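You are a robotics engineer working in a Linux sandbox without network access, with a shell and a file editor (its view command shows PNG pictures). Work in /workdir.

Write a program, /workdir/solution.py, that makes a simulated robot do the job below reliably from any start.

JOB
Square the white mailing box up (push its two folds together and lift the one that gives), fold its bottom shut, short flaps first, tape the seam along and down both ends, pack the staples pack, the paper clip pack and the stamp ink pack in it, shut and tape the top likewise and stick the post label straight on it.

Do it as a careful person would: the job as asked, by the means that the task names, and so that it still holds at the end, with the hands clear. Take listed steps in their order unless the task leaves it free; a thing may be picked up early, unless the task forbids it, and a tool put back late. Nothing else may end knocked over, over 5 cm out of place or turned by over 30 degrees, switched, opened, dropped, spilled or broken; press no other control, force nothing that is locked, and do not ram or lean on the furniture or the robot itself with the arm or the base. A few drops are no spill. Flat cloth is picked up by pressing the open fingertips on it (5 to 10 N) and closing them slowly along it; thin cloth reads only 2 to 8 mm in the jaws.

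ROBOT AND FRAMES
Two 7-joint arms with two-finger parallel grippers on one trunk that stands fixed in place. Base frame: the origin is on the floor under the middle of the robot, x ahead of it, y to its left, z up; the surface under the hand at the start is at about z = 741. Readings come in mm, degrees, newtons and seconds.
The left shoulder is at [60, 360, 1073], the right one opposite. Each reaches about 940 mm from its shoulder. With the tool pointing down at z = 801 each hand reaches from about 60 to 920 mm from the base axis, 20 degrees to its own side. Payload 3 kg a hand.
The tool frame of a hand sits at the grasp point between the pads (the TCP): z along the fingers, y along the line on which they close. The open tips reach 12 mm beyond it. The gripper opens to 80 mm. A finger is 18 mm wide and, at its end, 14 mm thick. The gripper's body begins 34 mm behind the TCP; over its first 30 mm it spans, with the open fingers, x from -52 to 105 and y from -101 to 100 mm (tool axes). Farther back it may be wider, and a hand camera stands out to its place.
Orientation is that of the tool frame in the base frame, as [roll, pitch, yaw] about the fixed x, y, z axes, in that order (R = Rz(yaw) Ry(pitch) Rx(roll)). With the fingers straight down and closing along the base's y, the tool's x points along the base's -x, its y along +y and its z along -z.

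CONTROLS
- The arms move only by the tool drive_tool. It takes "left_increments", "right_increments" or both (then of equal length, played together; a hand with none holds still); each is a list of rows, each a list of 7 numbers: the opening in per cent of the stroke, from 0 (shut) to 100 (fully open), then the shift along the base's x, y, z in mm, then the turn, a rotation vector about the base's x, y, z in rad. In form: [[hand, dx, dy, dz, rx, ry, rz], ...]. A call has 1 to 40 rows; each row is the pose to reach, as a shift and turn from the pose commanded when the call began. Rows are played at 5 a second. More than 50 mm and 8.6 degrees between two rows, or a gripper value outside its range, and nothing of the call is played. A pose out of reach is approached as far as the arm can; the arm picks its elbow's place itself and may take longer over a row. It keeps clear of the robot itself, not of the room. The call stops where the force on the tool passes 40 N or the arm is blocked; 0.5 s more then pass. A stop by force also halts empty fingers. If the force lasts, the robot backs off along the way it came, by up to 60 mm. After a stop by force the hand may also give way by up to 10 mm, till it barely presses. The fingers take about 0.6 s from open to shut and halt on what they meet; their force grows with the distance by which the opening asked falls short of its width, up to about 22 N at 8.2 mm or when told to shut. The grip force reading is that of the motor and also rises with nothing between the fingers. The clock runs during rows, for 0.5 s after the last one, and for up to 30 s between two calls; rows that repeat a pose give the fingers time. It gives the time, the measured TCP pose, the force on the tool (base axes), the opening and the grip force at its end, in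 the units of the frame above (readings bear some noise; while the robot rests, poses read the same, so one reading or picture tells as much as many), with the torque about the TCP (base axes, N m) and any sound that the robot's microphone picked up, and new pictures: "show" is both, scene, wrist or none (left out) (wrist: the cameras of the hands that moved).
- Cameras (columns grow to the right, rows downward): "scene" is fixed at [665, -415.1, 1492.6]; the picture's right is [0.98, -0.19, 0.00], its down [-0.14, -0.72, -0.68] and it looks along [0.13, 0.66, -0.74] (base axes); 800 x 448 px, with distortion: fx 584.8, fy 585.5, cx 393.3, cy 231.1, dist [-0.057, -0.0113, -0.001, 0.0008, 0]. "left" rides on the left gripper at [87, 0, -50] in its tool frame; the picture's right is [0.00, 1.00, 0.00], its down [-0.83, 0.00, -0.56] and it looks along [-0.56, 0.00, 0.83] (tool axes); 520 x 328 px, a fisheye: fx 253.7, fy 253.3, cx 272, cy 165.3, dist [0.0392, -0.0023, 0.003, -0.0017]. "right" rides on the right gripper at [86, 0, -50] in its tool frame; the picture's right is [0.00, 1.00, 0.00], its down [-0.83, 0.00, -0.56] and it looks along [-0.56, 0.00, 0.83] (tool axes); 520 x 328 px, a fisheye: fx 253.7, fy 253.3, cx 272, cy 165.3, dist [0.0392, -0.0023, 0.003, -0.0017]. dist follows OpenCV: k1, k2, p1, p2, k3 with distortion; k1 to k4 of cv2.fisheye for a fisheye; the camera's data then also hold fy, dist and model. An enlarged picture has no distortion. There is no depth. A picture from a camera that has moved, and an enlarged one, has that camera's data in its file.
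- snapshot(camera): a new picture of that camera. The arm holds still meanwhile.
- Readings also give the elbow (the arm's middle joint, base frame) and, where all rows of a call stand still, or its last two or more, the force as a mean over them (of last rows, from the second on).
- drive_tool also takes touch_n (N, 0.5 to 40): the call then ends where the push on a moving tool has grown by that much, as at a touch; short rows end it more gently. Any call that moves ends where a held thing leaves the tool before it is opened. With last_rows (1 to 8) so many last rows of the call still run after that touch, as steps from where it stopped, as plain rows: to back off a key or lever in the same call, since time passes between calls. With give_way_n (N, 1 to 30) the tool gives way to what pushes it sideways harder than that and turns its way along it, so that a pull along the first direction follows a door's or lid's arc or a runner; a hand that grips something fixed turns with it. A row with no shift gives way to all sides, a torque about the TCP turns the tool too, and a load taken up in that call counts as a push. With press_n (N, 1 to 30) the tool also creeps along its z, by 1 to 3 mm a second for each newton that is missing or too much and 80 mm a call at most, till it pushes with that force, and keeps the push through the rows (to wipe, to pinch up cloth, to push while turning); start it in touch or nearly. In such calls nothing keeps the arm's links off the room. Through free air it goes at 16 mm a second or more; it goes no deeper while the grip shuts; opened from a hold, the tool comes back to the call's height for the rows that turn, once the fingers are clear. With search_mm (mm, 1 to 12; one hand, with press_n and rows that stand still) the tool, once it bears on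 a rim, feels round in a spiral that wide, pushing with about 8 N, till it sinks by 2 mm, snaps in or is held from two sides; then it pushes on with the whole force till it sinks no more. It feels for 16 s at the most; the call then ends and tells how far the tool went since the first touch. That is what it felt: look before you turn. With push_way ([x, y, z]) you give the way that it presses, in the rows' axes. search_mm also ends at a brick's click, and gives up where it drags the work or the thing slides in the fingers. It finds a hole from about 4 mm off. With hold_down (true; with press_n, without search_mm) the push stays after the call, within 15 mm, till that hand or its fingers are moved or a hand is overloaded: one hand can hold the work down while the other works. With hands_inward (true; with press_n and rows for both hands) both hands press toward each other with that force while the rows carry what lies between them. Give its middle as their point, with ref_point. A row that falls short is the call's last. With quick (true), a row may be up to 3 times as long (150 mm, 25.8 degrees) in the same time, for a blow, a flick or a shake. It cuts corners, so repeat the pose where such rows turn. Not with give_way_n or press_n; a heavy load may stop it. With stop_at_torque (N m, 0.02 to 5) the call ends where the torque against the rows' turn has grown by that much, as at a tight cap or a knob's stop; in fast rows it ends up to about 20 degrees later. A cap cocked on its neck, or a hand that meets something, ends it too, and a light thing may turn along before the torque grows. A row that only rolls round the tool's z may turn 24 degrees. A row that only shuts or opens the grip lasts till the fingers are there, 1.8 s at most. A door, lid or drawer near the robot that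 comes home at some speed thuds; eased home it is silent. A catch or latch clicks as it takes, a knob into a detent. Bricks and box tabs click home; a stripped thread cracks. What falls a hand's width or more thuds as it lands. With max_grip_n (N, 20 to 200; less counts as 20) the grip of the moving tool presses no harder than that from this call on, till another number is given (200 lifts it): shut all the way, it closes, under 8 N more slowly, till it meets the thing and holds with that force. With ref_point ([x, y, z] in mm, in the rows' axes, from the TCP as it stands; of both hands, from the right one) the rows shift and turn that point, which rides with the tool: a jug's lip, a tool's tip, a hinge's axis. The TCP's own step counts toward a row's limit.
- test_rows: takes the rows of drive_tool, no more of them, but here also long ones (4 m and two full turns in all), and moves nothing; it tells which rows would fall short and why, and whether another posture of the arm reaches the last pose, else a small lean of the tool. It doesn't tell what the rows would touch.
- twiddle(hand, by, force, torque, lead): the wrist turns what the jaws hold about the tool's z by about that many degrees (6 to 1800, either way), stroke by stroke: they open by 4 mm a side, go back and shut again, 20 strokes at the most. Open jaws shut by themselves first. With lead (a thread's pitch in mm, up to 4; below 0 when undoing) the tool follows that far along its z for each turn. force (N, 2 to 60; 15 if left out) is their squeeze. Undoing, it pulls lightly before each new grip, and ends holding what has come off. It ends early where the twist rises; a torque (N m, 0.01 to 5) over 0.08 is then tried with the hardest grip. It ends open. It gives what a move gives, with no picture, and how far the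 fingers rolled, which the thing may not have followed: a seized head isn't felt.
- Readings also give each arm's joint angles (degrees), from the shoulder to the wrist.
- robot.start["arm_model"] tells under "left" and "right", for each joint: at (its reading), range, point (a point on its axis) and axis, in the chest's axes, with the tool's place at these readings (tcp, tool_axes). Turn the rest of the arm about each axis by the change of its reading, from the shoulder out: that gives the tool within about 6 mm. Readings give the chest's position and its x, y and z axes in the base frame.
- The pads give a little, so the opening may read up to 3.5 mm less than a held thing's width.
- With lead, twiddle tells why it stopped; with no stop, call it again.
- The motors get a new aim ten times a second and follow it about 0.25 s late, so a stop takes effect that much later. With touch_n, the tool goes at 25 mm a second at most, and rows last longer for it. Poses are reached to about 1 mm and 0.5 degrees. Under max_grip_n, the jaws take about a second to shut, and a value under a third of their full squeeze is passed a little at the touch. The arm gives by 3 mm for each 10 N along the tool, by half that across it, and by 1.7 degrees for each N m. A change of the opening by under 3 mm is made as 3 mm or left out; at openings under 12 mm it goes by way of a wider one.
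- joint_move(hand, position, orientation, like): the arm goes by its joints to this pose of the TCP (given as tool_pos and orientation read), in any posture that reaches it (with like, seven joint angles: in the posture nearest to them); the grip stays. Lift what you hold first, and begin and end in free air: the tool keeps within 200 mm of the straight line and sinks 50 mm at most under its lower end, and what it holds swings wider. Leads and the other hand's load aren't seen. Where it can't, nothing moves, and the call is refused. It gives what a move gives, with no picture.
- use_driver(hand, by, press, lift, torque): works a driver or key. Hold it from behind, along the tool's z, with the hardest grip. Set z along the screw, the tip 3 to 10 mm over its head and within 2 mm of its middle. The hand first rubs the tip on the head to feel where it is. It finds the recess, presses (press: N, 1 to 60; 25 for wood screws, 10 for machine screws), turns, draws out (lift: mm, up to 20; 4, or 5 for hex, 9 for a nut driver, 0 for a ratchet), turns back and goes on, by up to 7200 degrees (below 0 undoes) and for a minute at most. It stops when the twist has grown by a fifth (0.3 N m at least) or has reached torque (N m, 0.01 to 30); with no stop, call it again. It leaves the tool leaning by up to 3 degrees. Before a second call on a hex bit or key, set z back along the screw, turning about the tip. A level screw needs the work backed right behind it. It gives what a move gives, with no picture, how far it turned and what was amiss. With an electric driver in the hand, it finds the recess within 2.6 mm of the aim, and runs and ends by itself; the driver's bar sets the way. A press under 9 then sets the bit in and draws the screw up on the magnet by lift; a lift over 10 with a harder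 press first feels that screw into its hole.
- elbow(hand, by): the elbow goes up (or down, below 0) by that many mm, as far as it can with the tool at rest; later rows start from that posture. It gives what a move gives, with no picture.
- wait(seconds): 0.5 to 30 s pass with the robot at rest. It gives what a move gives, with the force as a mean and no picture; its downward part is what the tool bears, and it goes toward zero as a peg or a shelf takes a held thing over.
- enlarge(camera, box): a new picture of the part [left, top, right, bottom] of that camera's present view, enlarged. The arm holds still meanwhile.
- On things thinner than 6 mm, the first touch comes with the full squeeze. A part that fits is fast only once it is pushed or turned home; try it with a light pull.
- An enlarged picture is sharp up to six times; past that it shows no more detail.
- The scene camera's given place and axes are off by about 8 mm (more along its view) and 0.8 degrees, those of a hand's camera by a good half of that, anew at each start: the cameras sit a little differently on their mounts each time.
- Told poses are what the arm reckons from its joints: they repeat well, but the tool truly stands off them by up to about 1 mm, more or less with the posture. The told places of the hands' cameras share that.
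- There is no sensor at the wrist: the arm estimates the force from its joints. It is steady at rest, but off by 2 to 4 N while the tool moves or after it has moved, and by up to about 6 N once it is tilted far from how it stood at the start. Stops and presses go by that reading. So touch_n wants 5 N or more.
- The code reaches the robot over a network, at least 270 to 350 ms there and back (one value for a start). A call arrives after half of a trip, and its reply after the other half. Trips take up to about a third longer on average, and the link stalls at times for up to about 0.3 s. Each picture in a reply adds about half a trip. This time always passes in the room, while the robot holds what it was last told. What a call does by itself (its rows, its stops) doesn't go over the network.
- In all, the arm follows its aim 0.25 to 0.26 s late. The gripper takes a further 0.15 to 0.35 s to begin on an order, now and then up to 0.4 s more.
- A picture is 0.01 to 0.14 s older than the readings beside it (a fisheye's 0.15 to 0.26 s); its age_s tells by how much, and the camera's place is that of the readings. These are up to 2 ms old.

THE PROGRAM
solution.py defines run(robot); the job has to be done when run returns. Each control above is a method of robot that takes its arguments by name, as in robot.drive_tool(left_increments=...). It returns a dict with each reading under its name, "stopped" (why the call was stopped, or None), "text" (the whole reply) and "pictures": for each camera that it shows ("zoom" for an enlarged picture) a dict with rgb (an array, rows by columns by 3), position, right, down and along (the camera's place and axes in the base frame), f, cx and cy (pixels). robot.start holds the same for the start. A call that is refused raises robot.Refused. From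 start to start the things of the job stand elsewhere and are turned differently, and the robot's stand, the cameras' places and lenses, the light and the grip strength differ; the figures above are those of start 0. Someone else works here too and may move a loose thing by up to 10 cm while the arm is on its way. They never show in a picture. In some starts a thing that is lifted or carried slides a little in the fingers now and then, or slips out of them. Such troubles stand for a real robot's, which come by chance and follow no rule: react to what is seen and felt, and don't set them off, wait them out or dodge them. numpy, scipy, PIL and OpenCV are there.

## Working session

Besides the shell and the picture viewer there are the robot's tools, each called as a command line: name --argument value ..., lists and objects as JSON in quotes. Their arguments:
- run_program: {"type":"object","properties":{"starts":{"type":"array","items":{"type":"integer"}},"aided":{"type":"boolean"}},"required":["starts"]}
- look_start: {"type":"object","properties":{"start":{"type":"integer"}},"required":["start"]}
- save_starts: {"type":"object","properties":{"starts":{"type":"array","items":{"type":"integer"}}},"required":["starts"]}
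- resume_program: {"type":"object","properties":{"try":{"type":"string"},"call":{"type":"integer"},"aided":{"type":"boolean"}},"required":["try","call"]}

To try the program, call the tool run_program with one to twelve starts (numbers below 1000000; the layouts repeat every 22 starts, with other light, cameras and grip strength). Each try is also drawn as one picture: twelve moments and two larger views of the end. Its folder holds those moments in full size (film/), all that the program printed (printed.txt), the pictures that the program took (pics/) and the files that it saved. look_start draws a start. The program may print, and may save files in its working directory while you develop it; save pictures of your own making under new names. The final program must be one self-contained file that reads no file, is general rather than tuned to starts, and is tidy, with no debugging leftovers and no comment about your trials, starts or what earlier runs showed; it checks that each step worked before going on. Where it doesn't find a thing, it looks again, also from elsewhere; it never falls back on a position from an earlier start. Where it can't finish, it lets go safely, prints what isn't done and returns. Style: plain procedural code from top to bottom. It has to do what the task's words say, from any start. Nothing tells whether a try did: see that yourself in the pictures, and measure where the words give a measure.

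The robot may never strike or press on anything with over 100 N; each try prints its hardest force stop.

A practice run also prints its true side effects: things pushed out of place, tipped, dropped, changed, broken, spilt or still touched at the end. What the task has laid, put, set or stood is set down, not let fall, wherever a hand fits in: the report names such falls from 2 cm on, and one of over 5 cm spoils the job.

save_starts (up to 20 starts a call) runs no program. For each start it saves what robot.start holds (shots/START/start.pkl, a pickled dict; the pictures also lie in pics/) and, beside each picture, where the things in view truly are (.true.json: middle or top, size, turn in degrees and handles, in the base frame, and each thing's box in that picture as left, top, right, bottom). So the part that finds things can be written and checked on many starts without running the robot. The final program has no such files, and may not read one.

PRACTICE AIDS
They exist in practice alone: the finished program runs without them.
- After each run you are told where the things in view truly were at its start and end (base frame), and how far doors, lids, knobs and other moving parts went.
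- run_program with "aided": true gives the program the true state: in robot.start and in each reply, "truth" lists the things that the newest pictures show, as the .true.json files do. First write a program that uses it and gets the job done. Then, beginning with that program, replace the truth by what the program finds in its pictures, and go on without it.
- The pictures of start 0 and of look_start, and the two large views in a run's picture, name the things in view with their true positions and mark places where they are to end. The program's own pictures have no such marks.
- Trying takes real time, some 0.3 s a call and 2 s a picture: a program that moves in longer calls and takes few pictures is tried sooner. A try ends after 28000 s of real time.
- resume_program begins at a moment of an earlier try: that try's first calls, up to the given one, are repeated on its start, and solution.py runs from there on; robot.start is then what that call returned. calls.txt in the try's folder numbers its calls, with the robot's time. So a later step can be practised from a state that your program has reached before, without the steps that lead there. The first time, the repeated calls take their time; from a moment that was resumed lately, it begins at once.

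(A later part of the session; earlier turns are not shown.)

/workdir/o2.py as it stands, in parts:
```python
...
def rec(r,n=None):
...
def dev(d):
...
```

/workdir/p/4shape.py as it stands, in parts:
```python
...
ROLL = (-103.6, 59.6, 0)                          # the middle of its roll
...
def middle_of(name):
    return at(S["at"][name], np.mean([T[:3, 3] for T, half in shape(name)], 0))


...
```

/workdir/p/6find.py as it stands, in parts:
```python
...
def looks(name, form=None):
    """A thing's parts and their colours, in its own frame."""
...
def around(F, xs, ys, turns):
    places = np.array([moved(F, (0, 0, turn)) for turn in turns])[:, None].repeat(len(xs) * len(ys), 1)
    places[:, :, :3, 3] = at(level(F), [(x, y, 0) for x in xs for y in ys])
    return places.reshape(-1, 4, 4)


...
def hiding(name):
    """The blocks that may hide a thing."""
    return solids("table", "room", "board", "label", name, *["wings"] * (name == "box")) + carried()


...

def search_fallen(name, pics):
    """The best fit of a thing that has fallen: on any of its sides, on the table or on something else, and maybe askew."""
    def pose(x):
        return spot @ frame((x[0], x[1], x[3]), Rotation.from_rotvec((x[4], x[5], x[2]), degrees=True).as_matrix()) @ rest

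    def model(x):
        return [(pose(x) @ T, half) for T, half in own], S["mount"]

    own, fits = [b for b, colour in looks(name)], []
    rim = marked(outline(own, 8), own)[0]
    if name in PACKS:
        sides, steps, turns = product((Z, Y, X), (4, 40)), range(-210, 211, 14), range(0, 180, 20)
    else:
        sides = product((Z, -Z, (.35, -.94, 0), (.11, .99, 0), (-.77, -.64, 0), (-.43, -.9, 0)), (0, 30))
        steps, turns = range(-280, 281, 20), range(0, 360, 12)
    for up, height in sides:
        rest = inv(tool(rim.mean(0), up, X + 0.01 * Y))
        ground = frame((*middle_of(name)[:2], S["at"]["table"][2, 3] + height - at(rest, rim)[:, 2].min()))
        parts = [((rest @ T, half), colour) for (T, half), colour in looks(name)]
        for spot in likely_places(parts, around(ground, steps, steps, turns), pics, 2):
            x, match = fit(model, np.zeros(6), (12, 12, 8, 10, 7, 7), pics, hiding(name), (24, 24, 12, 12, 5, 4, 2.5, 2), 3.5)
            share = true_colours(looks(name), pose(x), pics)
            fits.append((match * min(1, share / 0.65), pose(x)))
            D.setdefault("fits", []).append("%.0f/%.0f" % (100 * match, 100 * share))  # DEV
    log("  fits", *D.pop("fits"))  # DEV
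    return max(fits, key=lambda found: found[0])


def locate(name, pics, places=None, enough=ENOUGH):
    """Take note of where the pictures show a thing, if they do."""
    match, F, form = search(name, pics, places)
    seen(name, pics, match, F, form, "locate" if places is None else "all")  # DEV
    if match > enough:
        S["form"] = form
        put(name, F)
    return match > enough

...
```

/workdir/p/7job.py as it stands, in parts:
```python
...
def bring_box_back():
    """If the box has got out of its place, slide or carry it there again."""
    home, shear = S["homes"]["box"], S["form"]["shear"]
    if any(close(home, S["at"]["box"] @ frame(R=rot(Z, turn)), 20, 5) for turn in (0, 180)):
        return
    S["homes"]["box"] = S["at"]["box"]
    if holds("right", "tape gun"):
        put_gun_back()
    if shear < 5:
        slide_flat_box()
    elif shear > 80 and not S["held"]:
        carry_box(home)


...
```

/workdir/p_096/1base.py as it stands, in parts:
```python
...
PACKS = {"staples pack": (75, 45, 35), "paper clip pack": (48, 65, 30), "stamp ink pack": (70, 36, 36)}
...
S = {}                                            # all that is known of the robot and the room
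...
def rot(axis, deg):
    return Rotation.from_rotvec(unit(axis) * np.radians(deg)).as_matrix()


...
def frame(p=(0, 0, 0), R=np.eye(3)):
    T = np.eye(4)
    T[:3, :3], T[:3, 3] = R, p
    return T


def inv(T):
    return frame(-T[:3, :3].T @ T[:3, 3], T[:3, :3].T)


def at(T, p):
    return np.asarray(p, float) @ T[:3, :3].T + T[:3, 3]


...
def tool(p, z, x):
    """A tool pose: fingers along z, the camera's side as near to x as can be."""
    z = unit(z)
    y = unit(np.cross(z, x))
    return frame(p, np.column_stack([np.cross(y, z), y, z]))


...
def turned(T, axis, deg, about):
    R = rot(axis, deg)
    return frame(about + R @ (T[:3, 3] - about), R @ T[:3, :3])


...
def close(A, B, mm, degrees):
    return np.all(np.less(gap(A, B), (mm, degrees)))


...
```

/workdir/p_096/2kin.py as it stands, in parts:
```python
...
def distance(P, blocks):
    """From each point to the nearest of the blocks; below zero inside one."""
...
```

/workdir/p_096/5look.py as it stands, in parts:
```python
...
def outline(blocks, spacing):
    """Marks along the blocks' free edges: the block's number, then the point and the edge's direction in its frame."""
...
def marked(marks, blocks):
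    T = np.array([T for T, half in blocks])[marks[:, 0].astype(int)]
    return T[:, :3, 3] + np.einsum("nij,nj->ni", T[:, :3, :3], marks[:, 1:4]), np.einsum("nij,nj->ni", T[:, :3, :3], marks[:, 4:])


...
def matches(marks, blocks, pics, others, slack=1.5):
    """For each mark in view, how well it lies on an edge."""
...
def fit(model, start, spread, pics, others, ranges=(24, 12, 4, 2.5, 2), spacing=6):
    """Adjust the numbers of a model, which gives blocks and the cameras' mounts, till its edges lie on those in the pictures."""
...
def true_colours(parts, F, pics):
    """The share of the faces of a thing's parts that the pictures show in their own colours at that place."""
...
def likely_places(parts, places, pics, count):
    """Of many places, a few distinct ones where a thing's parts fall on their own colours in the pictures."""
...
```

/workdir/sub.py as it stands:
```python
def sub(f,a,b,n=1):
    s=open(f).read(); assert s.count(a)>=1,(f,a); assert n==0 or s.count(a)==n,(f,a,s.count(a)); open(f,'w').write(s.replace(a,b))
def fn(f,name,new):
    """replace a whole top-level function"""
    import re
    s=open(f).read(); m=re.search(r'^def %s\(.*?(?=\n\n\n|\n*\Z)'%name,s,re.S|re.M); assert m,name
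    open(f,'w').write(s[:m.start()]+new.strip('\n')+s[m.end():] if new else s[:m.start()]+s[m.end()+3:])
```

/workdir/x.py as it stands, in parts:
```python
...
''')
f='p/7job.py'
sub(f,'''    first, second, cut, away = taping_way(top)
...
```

```bash
cd /workdir && grep -E "fallen tape|drag \[|dragged|pressed|hung|swing \(|tip \[|thud" runs/104_start63/log.txt | cut -c1-140 | head -48
```

```text
260 !!   ! 260 drive_tool heard: thud
281 !!   fallen tape gun rec 30 0.79 at [965.5  33.  760.7] true [964.0, 33.0, 763.0] up [ 0.  0. 10.] yaw -158
285 !!   fallen tape gun rec 31 0.74 at [965.5  34.3 761.5] true [964.0, 33.0, 763.0] up [-0. -0. 10.] yaw -158
285  swing (-1, 40, 12) -421.5026757622604
285  drag []
316  drag [(88, 'l', -160, 60)]
326  pressed L [887.7  33.2 802.7] F[2.7 0.  8.7] w0.0 
327  dragged L [832.   13.1 802.6] F[5.4 2.9 7.1] w0.0 
340 !!   fallen tape gun rec 34 0.49 at [916.1 -10.9 763.5] true [909.0, 18.0, 763.0] up [ 0.1  0.  10. ] yaw 160
343 !!   fallen tape gun rec 35 0.75 at [909.5  17.6 761.9] true [909.0, 18.0, 763.0] up [ 0.  0. 10.] yaw -155
343  swing (-1, 40, 0) -330.06396963731345
343  drag [(148, 'l', -120, 120), (106, 'l', -130, 120), (104, 'l', -140, 120), (96, 'l', -150, 60)]
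355  pressed L [858.4  37.3 804.4] F[0.8 0.9 9.9] w0.0 
356  dragged L [800.6 -64.4 804.1] F[3.4 3.9 7.6] w0.0 
369 !!   fallen tape gun rec 36 0.78 at [855.4 -75.  760.2] true [854.0, -75.0, 763.0] up [ 0.1  0.2 10. ] yaw -146
372 !!   fallen tape gun rec 37 0.49 at [ 793.6 -122.7  765.4] true [854.0, -75.0, 763.0] up [-0.4  0.2 10. ] yaw 15
372  swing (1, -20, 0) -40.294470348022344
372  drag [(90, 'r', -90, 60), (89, 'r', -80, 200), (59, 'l', -120, 60), (46, 'r', -100, 120)]
381  pressed R [ 838.6 -155.4  803.2] F[ 0.9 -0.3  0.5] w0.0 
382  dragged R [ 839.  -207.6  803.3] F[-1.  11.1  6.9] w0.0 
390 !!   fallen tape gun rec 38 0.82 at [855.4 -63.6 758.3] true [853.0, -65.0, 763.0] up [ 0.  -0.1 10. ] yaw -151
393 !!   fallen tape gun rec 39 0.35 at [ 783.5 -114.9  774.5] true [853.0, -65.0, 763.0] up [-0.7  0.7 10. ] yaw 18
396 !!   fallen tape gun rec 40 0.36 at [784.5 -95.4 764.7] true [853.0, -65.0, 763.0] up [-0.2  0.2 10. ] yaw -8
399 !!   fallen tape gun rec 41 0.69 at [853.1 -65.  761.1] true [853.0, -65.0, 763.0] up [ 0.1  0.  10. ] yaw -151
399  swing (-1, 40, 0) -121.6188942762834
399  drag []
451 !!   fallen tape gun rec 46 0.41 at [785.1   2.7 822.7] true [855.0, -5.0, 763.0] up [ 5.2 -8.5  0.8] yaw -105
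454 !!   fallen tape gun rec 47 0.43 at [782.4 -28.1 762.3] true [855.0, -5.0, 763.0] up [ 0.1  0.  10. ] yaw 18
454  swing (1, 0, 0) -33.07044079461301
454  drag [(139, 'r', -100, 200), (91, 'r', -100, 120), (85, 'r', -120, 60)]
464  pressed R [830.  -55.9 803.1] F[-0.6 -3.3  7.6] w0.0 
465  dragged R [ 793.7 -251.7  799.7] F[-0.9  0.   0.7] w0.0 
474 !!   fallen tape gun rec 48 0.34 at [752.2 -16.1 784.6] true [855.0, -5.0, 763.0] up [1.2 9.9 1. ] yaw 7
477 !!   fallen tape gun rec 49 0.12 at [938.6 -48.7 783.5] true [855.0, -5.0, 763.0] up [ -0.3  -0.6 -10. ] yaw 168
482 !!   fallen tape gun rec 50 0.12 at [843.7  -7.3 843.4] true [855.0, -5.0, 763.0] up [-4.7 -8.8  0.1] yaw -7
487 !!   fallen tape gun rec 51 0.15 at [862.8  -4.8 787.8] true [855.0, -5.0, 763.0] up [ 4.  -9.2  0.8] yaw -17
490 !!   fallen tape gun rec 52 0.32 at [769.2  69.5 775.8] true [855.0, -5.0, 763.0] up [ 1.  10.  -0.1] yaw 51
506 !!   fallen tape gun rec 55 0.27 at [761.6  82.8 773.9] true [855.0, -5.0, 763.0] up [1.7 9.9 0. ] yaw 42
514 !!   fallen tape gun rec 56 0.22 at [842.9  34.6 760. ] true [855.0, -5.0, 763.0] up [  0.    0.5 -10. ] yaw 167
517 !!   fallen tape gun rec 57 0.18 at [762.5  87.3 817.8] true [855.0, -5.0, 763.0] up [-7.7 -6.3  0. ] yaw 40
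522 !!   fallen tape gun rec 58 0.24 at [782.3  71.4 779.9] true [855.0, -5.0, 763.0] up [0.7 9.9 1.6] yaw 54
525 !!   fallen tape gun rec 59 0.20 at [777.3  74.9 778.8] true [855.0, -5.0, 763.0] up [ 1.7  9.8 -1.1] yaw 55
544 !!   fallen tape gun rec 62 0.33 at [770.7  87.1 776.3] true [855.0, -5.0, 763.0] up [-0.7  9.9  1.1] yaw 44
551 !!   fallen tape gun rec 63 0.26 at [766.3  85.3 775.9] true [855.0, -5.0, 763.0] up [-0.6  9.9  0.9] yaw 42
556 !!   fallen tape gun rec 64 0.19 at [751.2  76.9 842.7] true [855.0, -5.0, 763.0] up [-7.8 -6.2  0.1] yaw 41
559 !!   fallen tape gun rec 65 0.19 at [847.1   1.1 801. ] true [855.0, -5.0, 763.0] up [ 4.8 -8.8 -0. ] yaw 151
562 !!   fallen tape gun rec 66 0.21 at [790.3  79.2 773.4] true [855.0, -5.0, 763.0] up [1.8 9.8 0.4] yaw 56
```

```bash
cd /workdir; sed -n 95,209p p/5look.py; cat exp/truegun.py | head -30
```

```text
    for pic in pics:
        shown = in_view(pic, P, blocks + others)
        if shown.any():
            offsets, clear = peaks(edge_profiles(pic, P[shown], directions[shown], 2 * slack)[2])
            found.append(np.max(clear * np.exp(-(offsets / slack)**2), 1))
    return np.concatenate(found)


def sweep(J, clear, spread):
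    """The change of the first three numbers, and then of each other one, that brings most marks onto edges."""
    middle = clear.shape[1] // 2
    near = np.pad(cv2.blur(cv2.dilate(clear.astype(np.float32), np.ones((1, 7))), (5, 1)), ((0, 0), (1, 1)), constant_values=0.2)
    span = np.minimum(2.5 * spread, 0.3 * middle / (np.sqrt(np.sum(J**2, 0) / (1 + np.sum(J != 0, 0))) + 1e-9))
    line, step = np.linspace(-1, 1, 13), np.zeros(len(spread))
    cube = np.stack(np.meshgrid(line, line, line), -1).reshape(-1, 3) @ np.diag(span)[:3]
    for changes in (cube, *(line[:, None] * d for d in np.diag(span)[3:]), cube[::3] / 5):
        columns = np.rint(2 * (step + changes) @ J.T).astype(int).clip(-middle - 1, middle + 1) + middle + 1
        worth = near[np.arange(len(J)), columns].sum(1) - 0.5 * np.sum(((step + changes) / spread)**2, 1)
        step = step + changes[np.argmax(worth)]
    return step


def fit(model, start, spread, pics, others, ranges=(24, 12, 4, 2.5, 2), spacing=6):
    """Adjust the numbers of a model, which gives blocks and the cameras' mounts, till its edges lie on those in the pictures."""
    x, spread = np.array(start, float), np.array(spread, float)
    marks = outline(model(x)[0], spacing)
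    for reach in ranges:
        models = [model(x + d) for d in np.vstack([0 * x, np.eye(len(x)) * 0.05])]
        points = [marked(marks, blocks) for blocks, mounts in models]
        S["mount"] = models[0][1]
        J, change = [], []
        for pic in pics:
            shown = in_view(pic, points[0][0], models[0][0] + others)
            if shown.any():
                pixels = np.array([project(pic, P[shown], mounts[pic["name"]]) for (P, d), (b, mounts) in zip(points, models)])
                uv, across, profiles = edge_profiles(pic, points[0][0][shown], points[0][1][shown], reach)
                J.append(np.sum((pixels[1:] - uv) * across, 2).T / 0.05)
                change.append(profiles)
        if not J:
            break
        J, (offsets, clear) = np.vstack(J), peaks(np.vstack(change))
        if reach > 10:
            x += sweep(J, clear, spread)
            continue
        best = np.arange(len(J)), np.argmax(clear * np.exp(-(offsets / reach)**2), 1)
        offsets, clear, step = offsets[best], clear[best], 0 * x
        for scale in (1, 0.6, 0.4, 0.4):
            weights = 0.3 * clear / (1 + ((offsets - J @ step) / (scale * reach))**2)**2
            step = np.linalg.solve(J.T * weights @ J + np.diag(spread**-2), J.T @ (weights * offsets) + (start - x) / spread**2)
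        x += step
    blocks, S["mount"] = model(x)
    found = matches(marks, blocks, pics, others)
    return x, found.sum() / (len(found) + 8)


def colour_map(pic, colour):
    """For each pixel, how surely it is of that colour."""
    if colour not in pic["maps"]:
        low, high = np.array(COLOURS[colour], np.float32).T
        tones = pic["tones"] - np.float32(S["white"][pic["name"]])
        pic["maps"][colour] = np.clip(0.5 + (np.minimum(tones - low, high - tones) / np.float32((0.2, 0.05, 0.05))).min(2), 0, 1)
    return pic["maps"][colour]


def coloured(pics, P, colour, blocks=()):
    """The share of the points, unhidden by the box and the blocks, that have that colour; nan if too few are in view."""
    blocks = [*S["solids"]["box"], *blocks]
    seen = np.concatenate([sample(colour_map(pic, colour), project(pic, P)[None])[0][in_view(pic, P, blocks)] for pic in pics])
    return seen.mean() if len(seen) > min(len(P) / 4, 20) else np.nan


def contrast(pic, P):
    """By how much the darkest of the points are darker than most."""
    return np.ptp(np.percentile(sample(pic["tones"], project(pic, P)[None])[0, :, 0], (3, 60)))


def true_colours(parts, F, pics):
    """The share of the faces of a thing's parts that the pictures show in their own colours at that place."""
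    parts = [((F @ T, half), colour) for (T, half), colour in parts]
    faces = [p for p in product((-1, -.6, 0, .6, 1), repeat=3) if np.sum(np.abs(p) == 1) == 1]
    shares = [coloured(pics, np.vstack([at(T, faces * half) for (T, half), c in parts if c == colour]), colour, [b for b, c in parts])
              for colour in {colour for b, colour in parts if colour}]
    return np.nan_to_num(shares).mean()


def open_view(pic):
    """The pixels that are not taken up by the arms."""
    if "open" not in pic["maps"]:
        mask, eye = np.ones(pic["tones"].shape[:2], np.float32), pic["told"][:3, 3]
        for *middle, radius in pic["arms"]:
            if unit(middle - eye) @ pic["told"][:3, 2] > 0.5:
                rim = at(tool(middle, middle - eye, pic["told"][:3, 0]), [rot(Z, a) @ X * radius for a in range(0, 360, 30)])
                cv2.fillPoly(mask, [np.int32(project(pic, rim))], 0)
        pic["maps"]["open"] = np.pad(mask[1:-1, 1:-1], 1)
    return pic["maps"]["open"]


def likely_places(parts, places, pics, count):
    """Of many places, a few distinct ones where a thing's parts fall on their own colours in the pictures."""
    hits, seen = np.zeros((2, len(places)))
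    rng, covers = np.random.default_rng(0), [b for b, colour in parts if not colour]
    for colour in sorted({colour for b, colour in parts if colour}):
        P = np.vstack([at(T, rng.beta(0.6, 0.6, (40, 3)) * 1.9 * half - 0.95 * half) for (T, half), c in parts if c == colour])
        uncovered = distance(P[:, None] + np.outer(range(6, 60, 2), Z), covers).min(1) > 2
        P = at_each(places, rng.permutation(P[uncovered])[:80])
        for pic in pics:
            both_maps = cv2.blur(cv2.merge([colour_map(pic, colour) * open_view(pic), open_view(pic)]), (5, 5))
            hit, shown = sample(both_maps, project(pic, P)).mean(1).T
            hits, seen = hits + hit, seen + shown
    worth, best = hits / (seen + 0.15 * seen.max() + 1e-9), []
    for i in range(count):
        best.append(places[np.argmax(worth)])
        alike = (np.linalg.norm(places[:, :3, 3] - best[-1][:3, 3], axis=1) < 30) & (places[:, :3, 0] @ best[-1][:3, 0] > cos(17))
        worth[alike] = -1
    return best

def true_gun(t, pics):
    from scipy.optimize import least_squares
    d = np.subtract(t["handles"][0], t["centre"])
    def res(w):
        R = Rotation.from_rotvec(w).as_matrix()
        return np.r_[R @ (-93.5, -17.5, 0) - d, np.degrees(np.arccos(np.clip(R[2, 2], -1, 1))) - t.get("tilt", 0), (heading(R[:, 0]) - t["yaw"] + 180) % 360 - 180]
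    sols = sorted((least_squares(res, rotvec(rot(Z, t["yaw"]) @ rot(X, a))) for a in range(-165, 180, 30)), key=lambda s: s.cost)
    out = []
    for s in sols:
        if s.cost < sols[0].cost + 3:
            G = frame(t["centre"], Rotation.from_rotvec(s.x).as_matrix()) @ frame((141.5, -50.5, 0)); B = [(G @ T, h) for (T, h), c in looks("tape gun")]
            out.append((matches(outline(B, 5), B, pics, []).sum(), G))
    return max(out, key=lambda o: o[0])[1]
```

```bash
cd /workdir && python3 - <<'E'
from sub import *
fn('p/6find.py','search_fallen','''
def search_fallen(name, pics):
    """The best fit of a thing that has fallen: on any of its sides, on the table or on something else, and maybe askew."""
    def refined(guess):
        def pose(x):
            return spot @ frame((x[0], x[1], x[3]), Rotation.from_rotvec((x[4], x[5], x[2]), degrees=True).as_matrix()) @ inv(spot) @ guess

        def model(x):
            return [(pose(x) @ T, half) for T, half in own], S["mount"]

        spot = frame(at(guess, rim.mean(0)))
        x, match = fit(model, np.zeros(6), (12, 12, 8, 10, 7, 7), pics, hiding(name), (24, 24, 12, 12, 5, 4, 2.5, 2), 3.5)
        return match * min(1, true_colours(looks(name), pose(x), pics) / 0.65), pose(x)

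    def edges_met(F):
        blocks = [(F @ T, half) for T, half in own]
        return np.sum(matches(outline(blocks, 6), blocks, pics, hiding(name), 4) - 0.3)

    own = [b for b, colour in looks(name)]
    rim = marked(outline(own, 8), own)[0]
    fits = [refined(S["at"][name])]
    if name in PACKS:
        sides, steps, turns = product((Z, Y, X), (4, 40)), range(-210, 211, 14), range(0, 180, 20)
    else:
        sides = product((Z, -Z, (.35, -.94, 0), (.11, .99, 0), (-.77, -.64, 0), (-.43, -.9, 0)), (0, 30))
        steps, turns = range(-280, 281, 20), range(0, 360, 12)
    for up, height in sides:
        rest = inv(tool(rim.mean(0), up, X + 0.01 * Y))
        ground = frame((*middle_of(name)[:2], S["at"]["table"][2, 3] + height - at(rest, rim)[:, 2].min()))
        parts = [((rest @ T, half), colour) for (T, half), colour in looks(name)]
        fits += [refined(F @ rest) for F in likely_places(parts, around(ground, steps, steps, turns), pics, 2)]
    if name == "tape gun":                        # its roll looks the same however it is turned
        F = max(fits, key=lambda found: found[0])[1]
        fits += map(refined, sorted((turned(F, F[:3, 2], a, at(F, ROLL)) for a in range(20, 341, 5)), key=edges_met)[-3:])
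    return max(fits, key=lambda found: found[0])
''')
sub('p/7job.py','''    if any(close(home, S["at"]["box"] @ frame(R=rot(Z, turn)), 20, 5) for turn in (0, 180)):
''','''    taken = distance(home[:3, 3] + 30 * Z, S["solids"].get("tape gun", [])) < 115
    if taken or any(close(home, S["at"]["box"] @ frame(R=rot(Z, turn)), 20, 5) for turn in (0, 180)):
''')
sub('p/7job.py','"""If the box has got out of its place, slide or carry it there again."""','"""If the box has got out of its place and that is free, slide or carry it there again."""')
E
cat > fg2.py <<'E'
exec(open('/workdir/o2.py').read())
def log(*a,**k): pass
def one(f):
    d=rec(f); S.setdefault('size',dict(PACKS)); pics=dev(d); t=time.time(); c=np.array(d['T']['red tape gun']['centre'])
    m,F=search_fallen('tape gun',pics); m0,F0=d['fit']
    e=lambda F:np.linalg.norm(at(F,(-141.5,50.5,0))-c)
    return f[14:-4],len(pics),'old %.2f %3.0f  new %.2f %3.0f'%(m0,e(F0),m,e(F)),'%.0fs'%(time.time()-t),e(F0)<15,e(F)<15
fs=[]
for f in sorted(glob.glob('/workdir/runs/*/log.txt')):
    if int(f.split('/')[3][:3])<72 or '/101_' in f: continue
    for l in open(f):
        if 'fallen tape gun' in l and 'None' not in l: fs.append(f[:-7]+'rec%03d.pkl'%int(l.split('rec')[1].split()[0]))
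from multiprocessing import Pool
R=Pool(2).map(one,fs); print(len(R),sum(r[-2] for r in R),sum(r[-1] for r in R))
for r in R:
    if not(r[-1] and r[-2]): print(*r[:-2])
E
timeout 570 python3 fg2.py
```

```text
(no output)
```

```bash
cd /workdir && pgrep -af fg2.py; grep -n "edges_met" p/6find.py | head -3; grep -n "taken" p/7job.py; python3 - <<'E'
from sub import *
s=open('fg2.py').read()
s=s[:s.index("R=Pool(2)")]+"""print(len(fs),flush=True)
for r in Pool(2).imap_unordered(one,fs[::-1]): print(*r,flush=True)
print('END')
"""
open('fg2.py','w').write(s)
E
(python3 fg2.py > /tmp/fg2.txt 2>&1 &) ; sleep 240; cat /tmp/fg2.txt
```

```text
126:    def edges_met(F):
145:        fits += map(refined, sorted((turned(F, F[:3, 2], a, at(F, ROLL)) for a in range(20, 341, 5)), key=edges_met)[-3:])
58:    """See that the box has become so, at a new place if one is given; if not, it is taken to be as it was."""
305:    taken = distance(home[:3, 3] + 30 * Z, S["solids"].get("tape gun", [])) < 115
306:    if taken or any(close(home, S["at"]["box"] @ frame(R=rot(Z, turn)), 20, 5) for turn in (0, 180)):
113
104_start63/rec066 3 old 0.21 107  new 0.21 133 22s False False
104_start63/rec065 3 old 0.19  39  new 0.21 127 23s False False
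104_start63/rec063 3 old 0.26 127  new 0.29 127 23s False False
104_start63/rec064 3 old 0.19 154  new 0.15 162 24s False False
104_start63/rec062 2 old 0.33 126  new 0.38 127 16s False False
104_start63/rec059 3 old 0.20 113  new 0.26 109 22s False False
104_start63/rec058 3 old 0.24 107  new 0.21 111 21s False False
104_start63/rec057 3 old 0.18 142  new 0.20 140 23s False False
104_start63/rec056 3 old 0.22  42  new 0.23 127 21s False False
104_start63/rec055 2 old 0.27 129  new 0.25 141 15s False False
104_start63/rec052 3 old 0.32 114  new 0.30 103 22s False False
104_start63/rec051 3 old 0.15  26  new 0.30  59 21s False False
104_start63/rec050 3 old 0.12  81  new 0.15  54 22s False False
104_start63/rec049 3 old 0.12  96  new 0.34 105 23s False False
104_start63/rec048 2 old 0.34 106  new 0.34 107 16s False False
104_start63/rec047 3 old 0.43  76  new 0.83   3 21s False True
104_start63/rec046 2 old 0.41  92  new 0.83   3 16s False True
104_start63/rec041 3 old 0.69   2  new 0.69   2 22s True True
104_start63/rec040 3 old 0.36  75  new 0.67   1 23s False True
104_start63/rec039 3 old 0.35  86  new 0.79   2 24s False True
104_start63/rec038 2 old 0.82   6  new 0.82   6 18s True True
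104_start63/rec036 2 old 0.78   3  new 0.78   3 16s True True
104_start63/rec037 3 old 0.49  77  new 0.78   3 21s False True
```

```bash
cd /workdir && tail -5 /tmp/fg2.txt; grep -c . /tmp/fg2.txt; grep "True False" /tmp/fg2.txt; pgrep -af fg2
```

```text
103_start63/rec055 3 old 0.72   2  new 0.72   2 24s True True
103_start63/rec046 2 old 0.78   4  new 0.78   4 16s True True
103_start63/rec047 3 old 0.71   3  new 0.71   3 22s True True
103_start63/rec038 2 old 0.79   3  new 0.79   3 16s True True
103_start63/rec039 3 old 0.73   2  new 0.73   2 24s True True
34
```

```bash
cd /workdir; wc -l p/*.py
```

```text
   224 p/1base.py
   197 p/2kin.py
   193 p/3ways.py
    90 p/4shape.py
   209 p/5look.py
   252 p/6find.py
   882 p/7job.py
   121 p/dev.py
    34 p/devtruth.py
  2202 total
```

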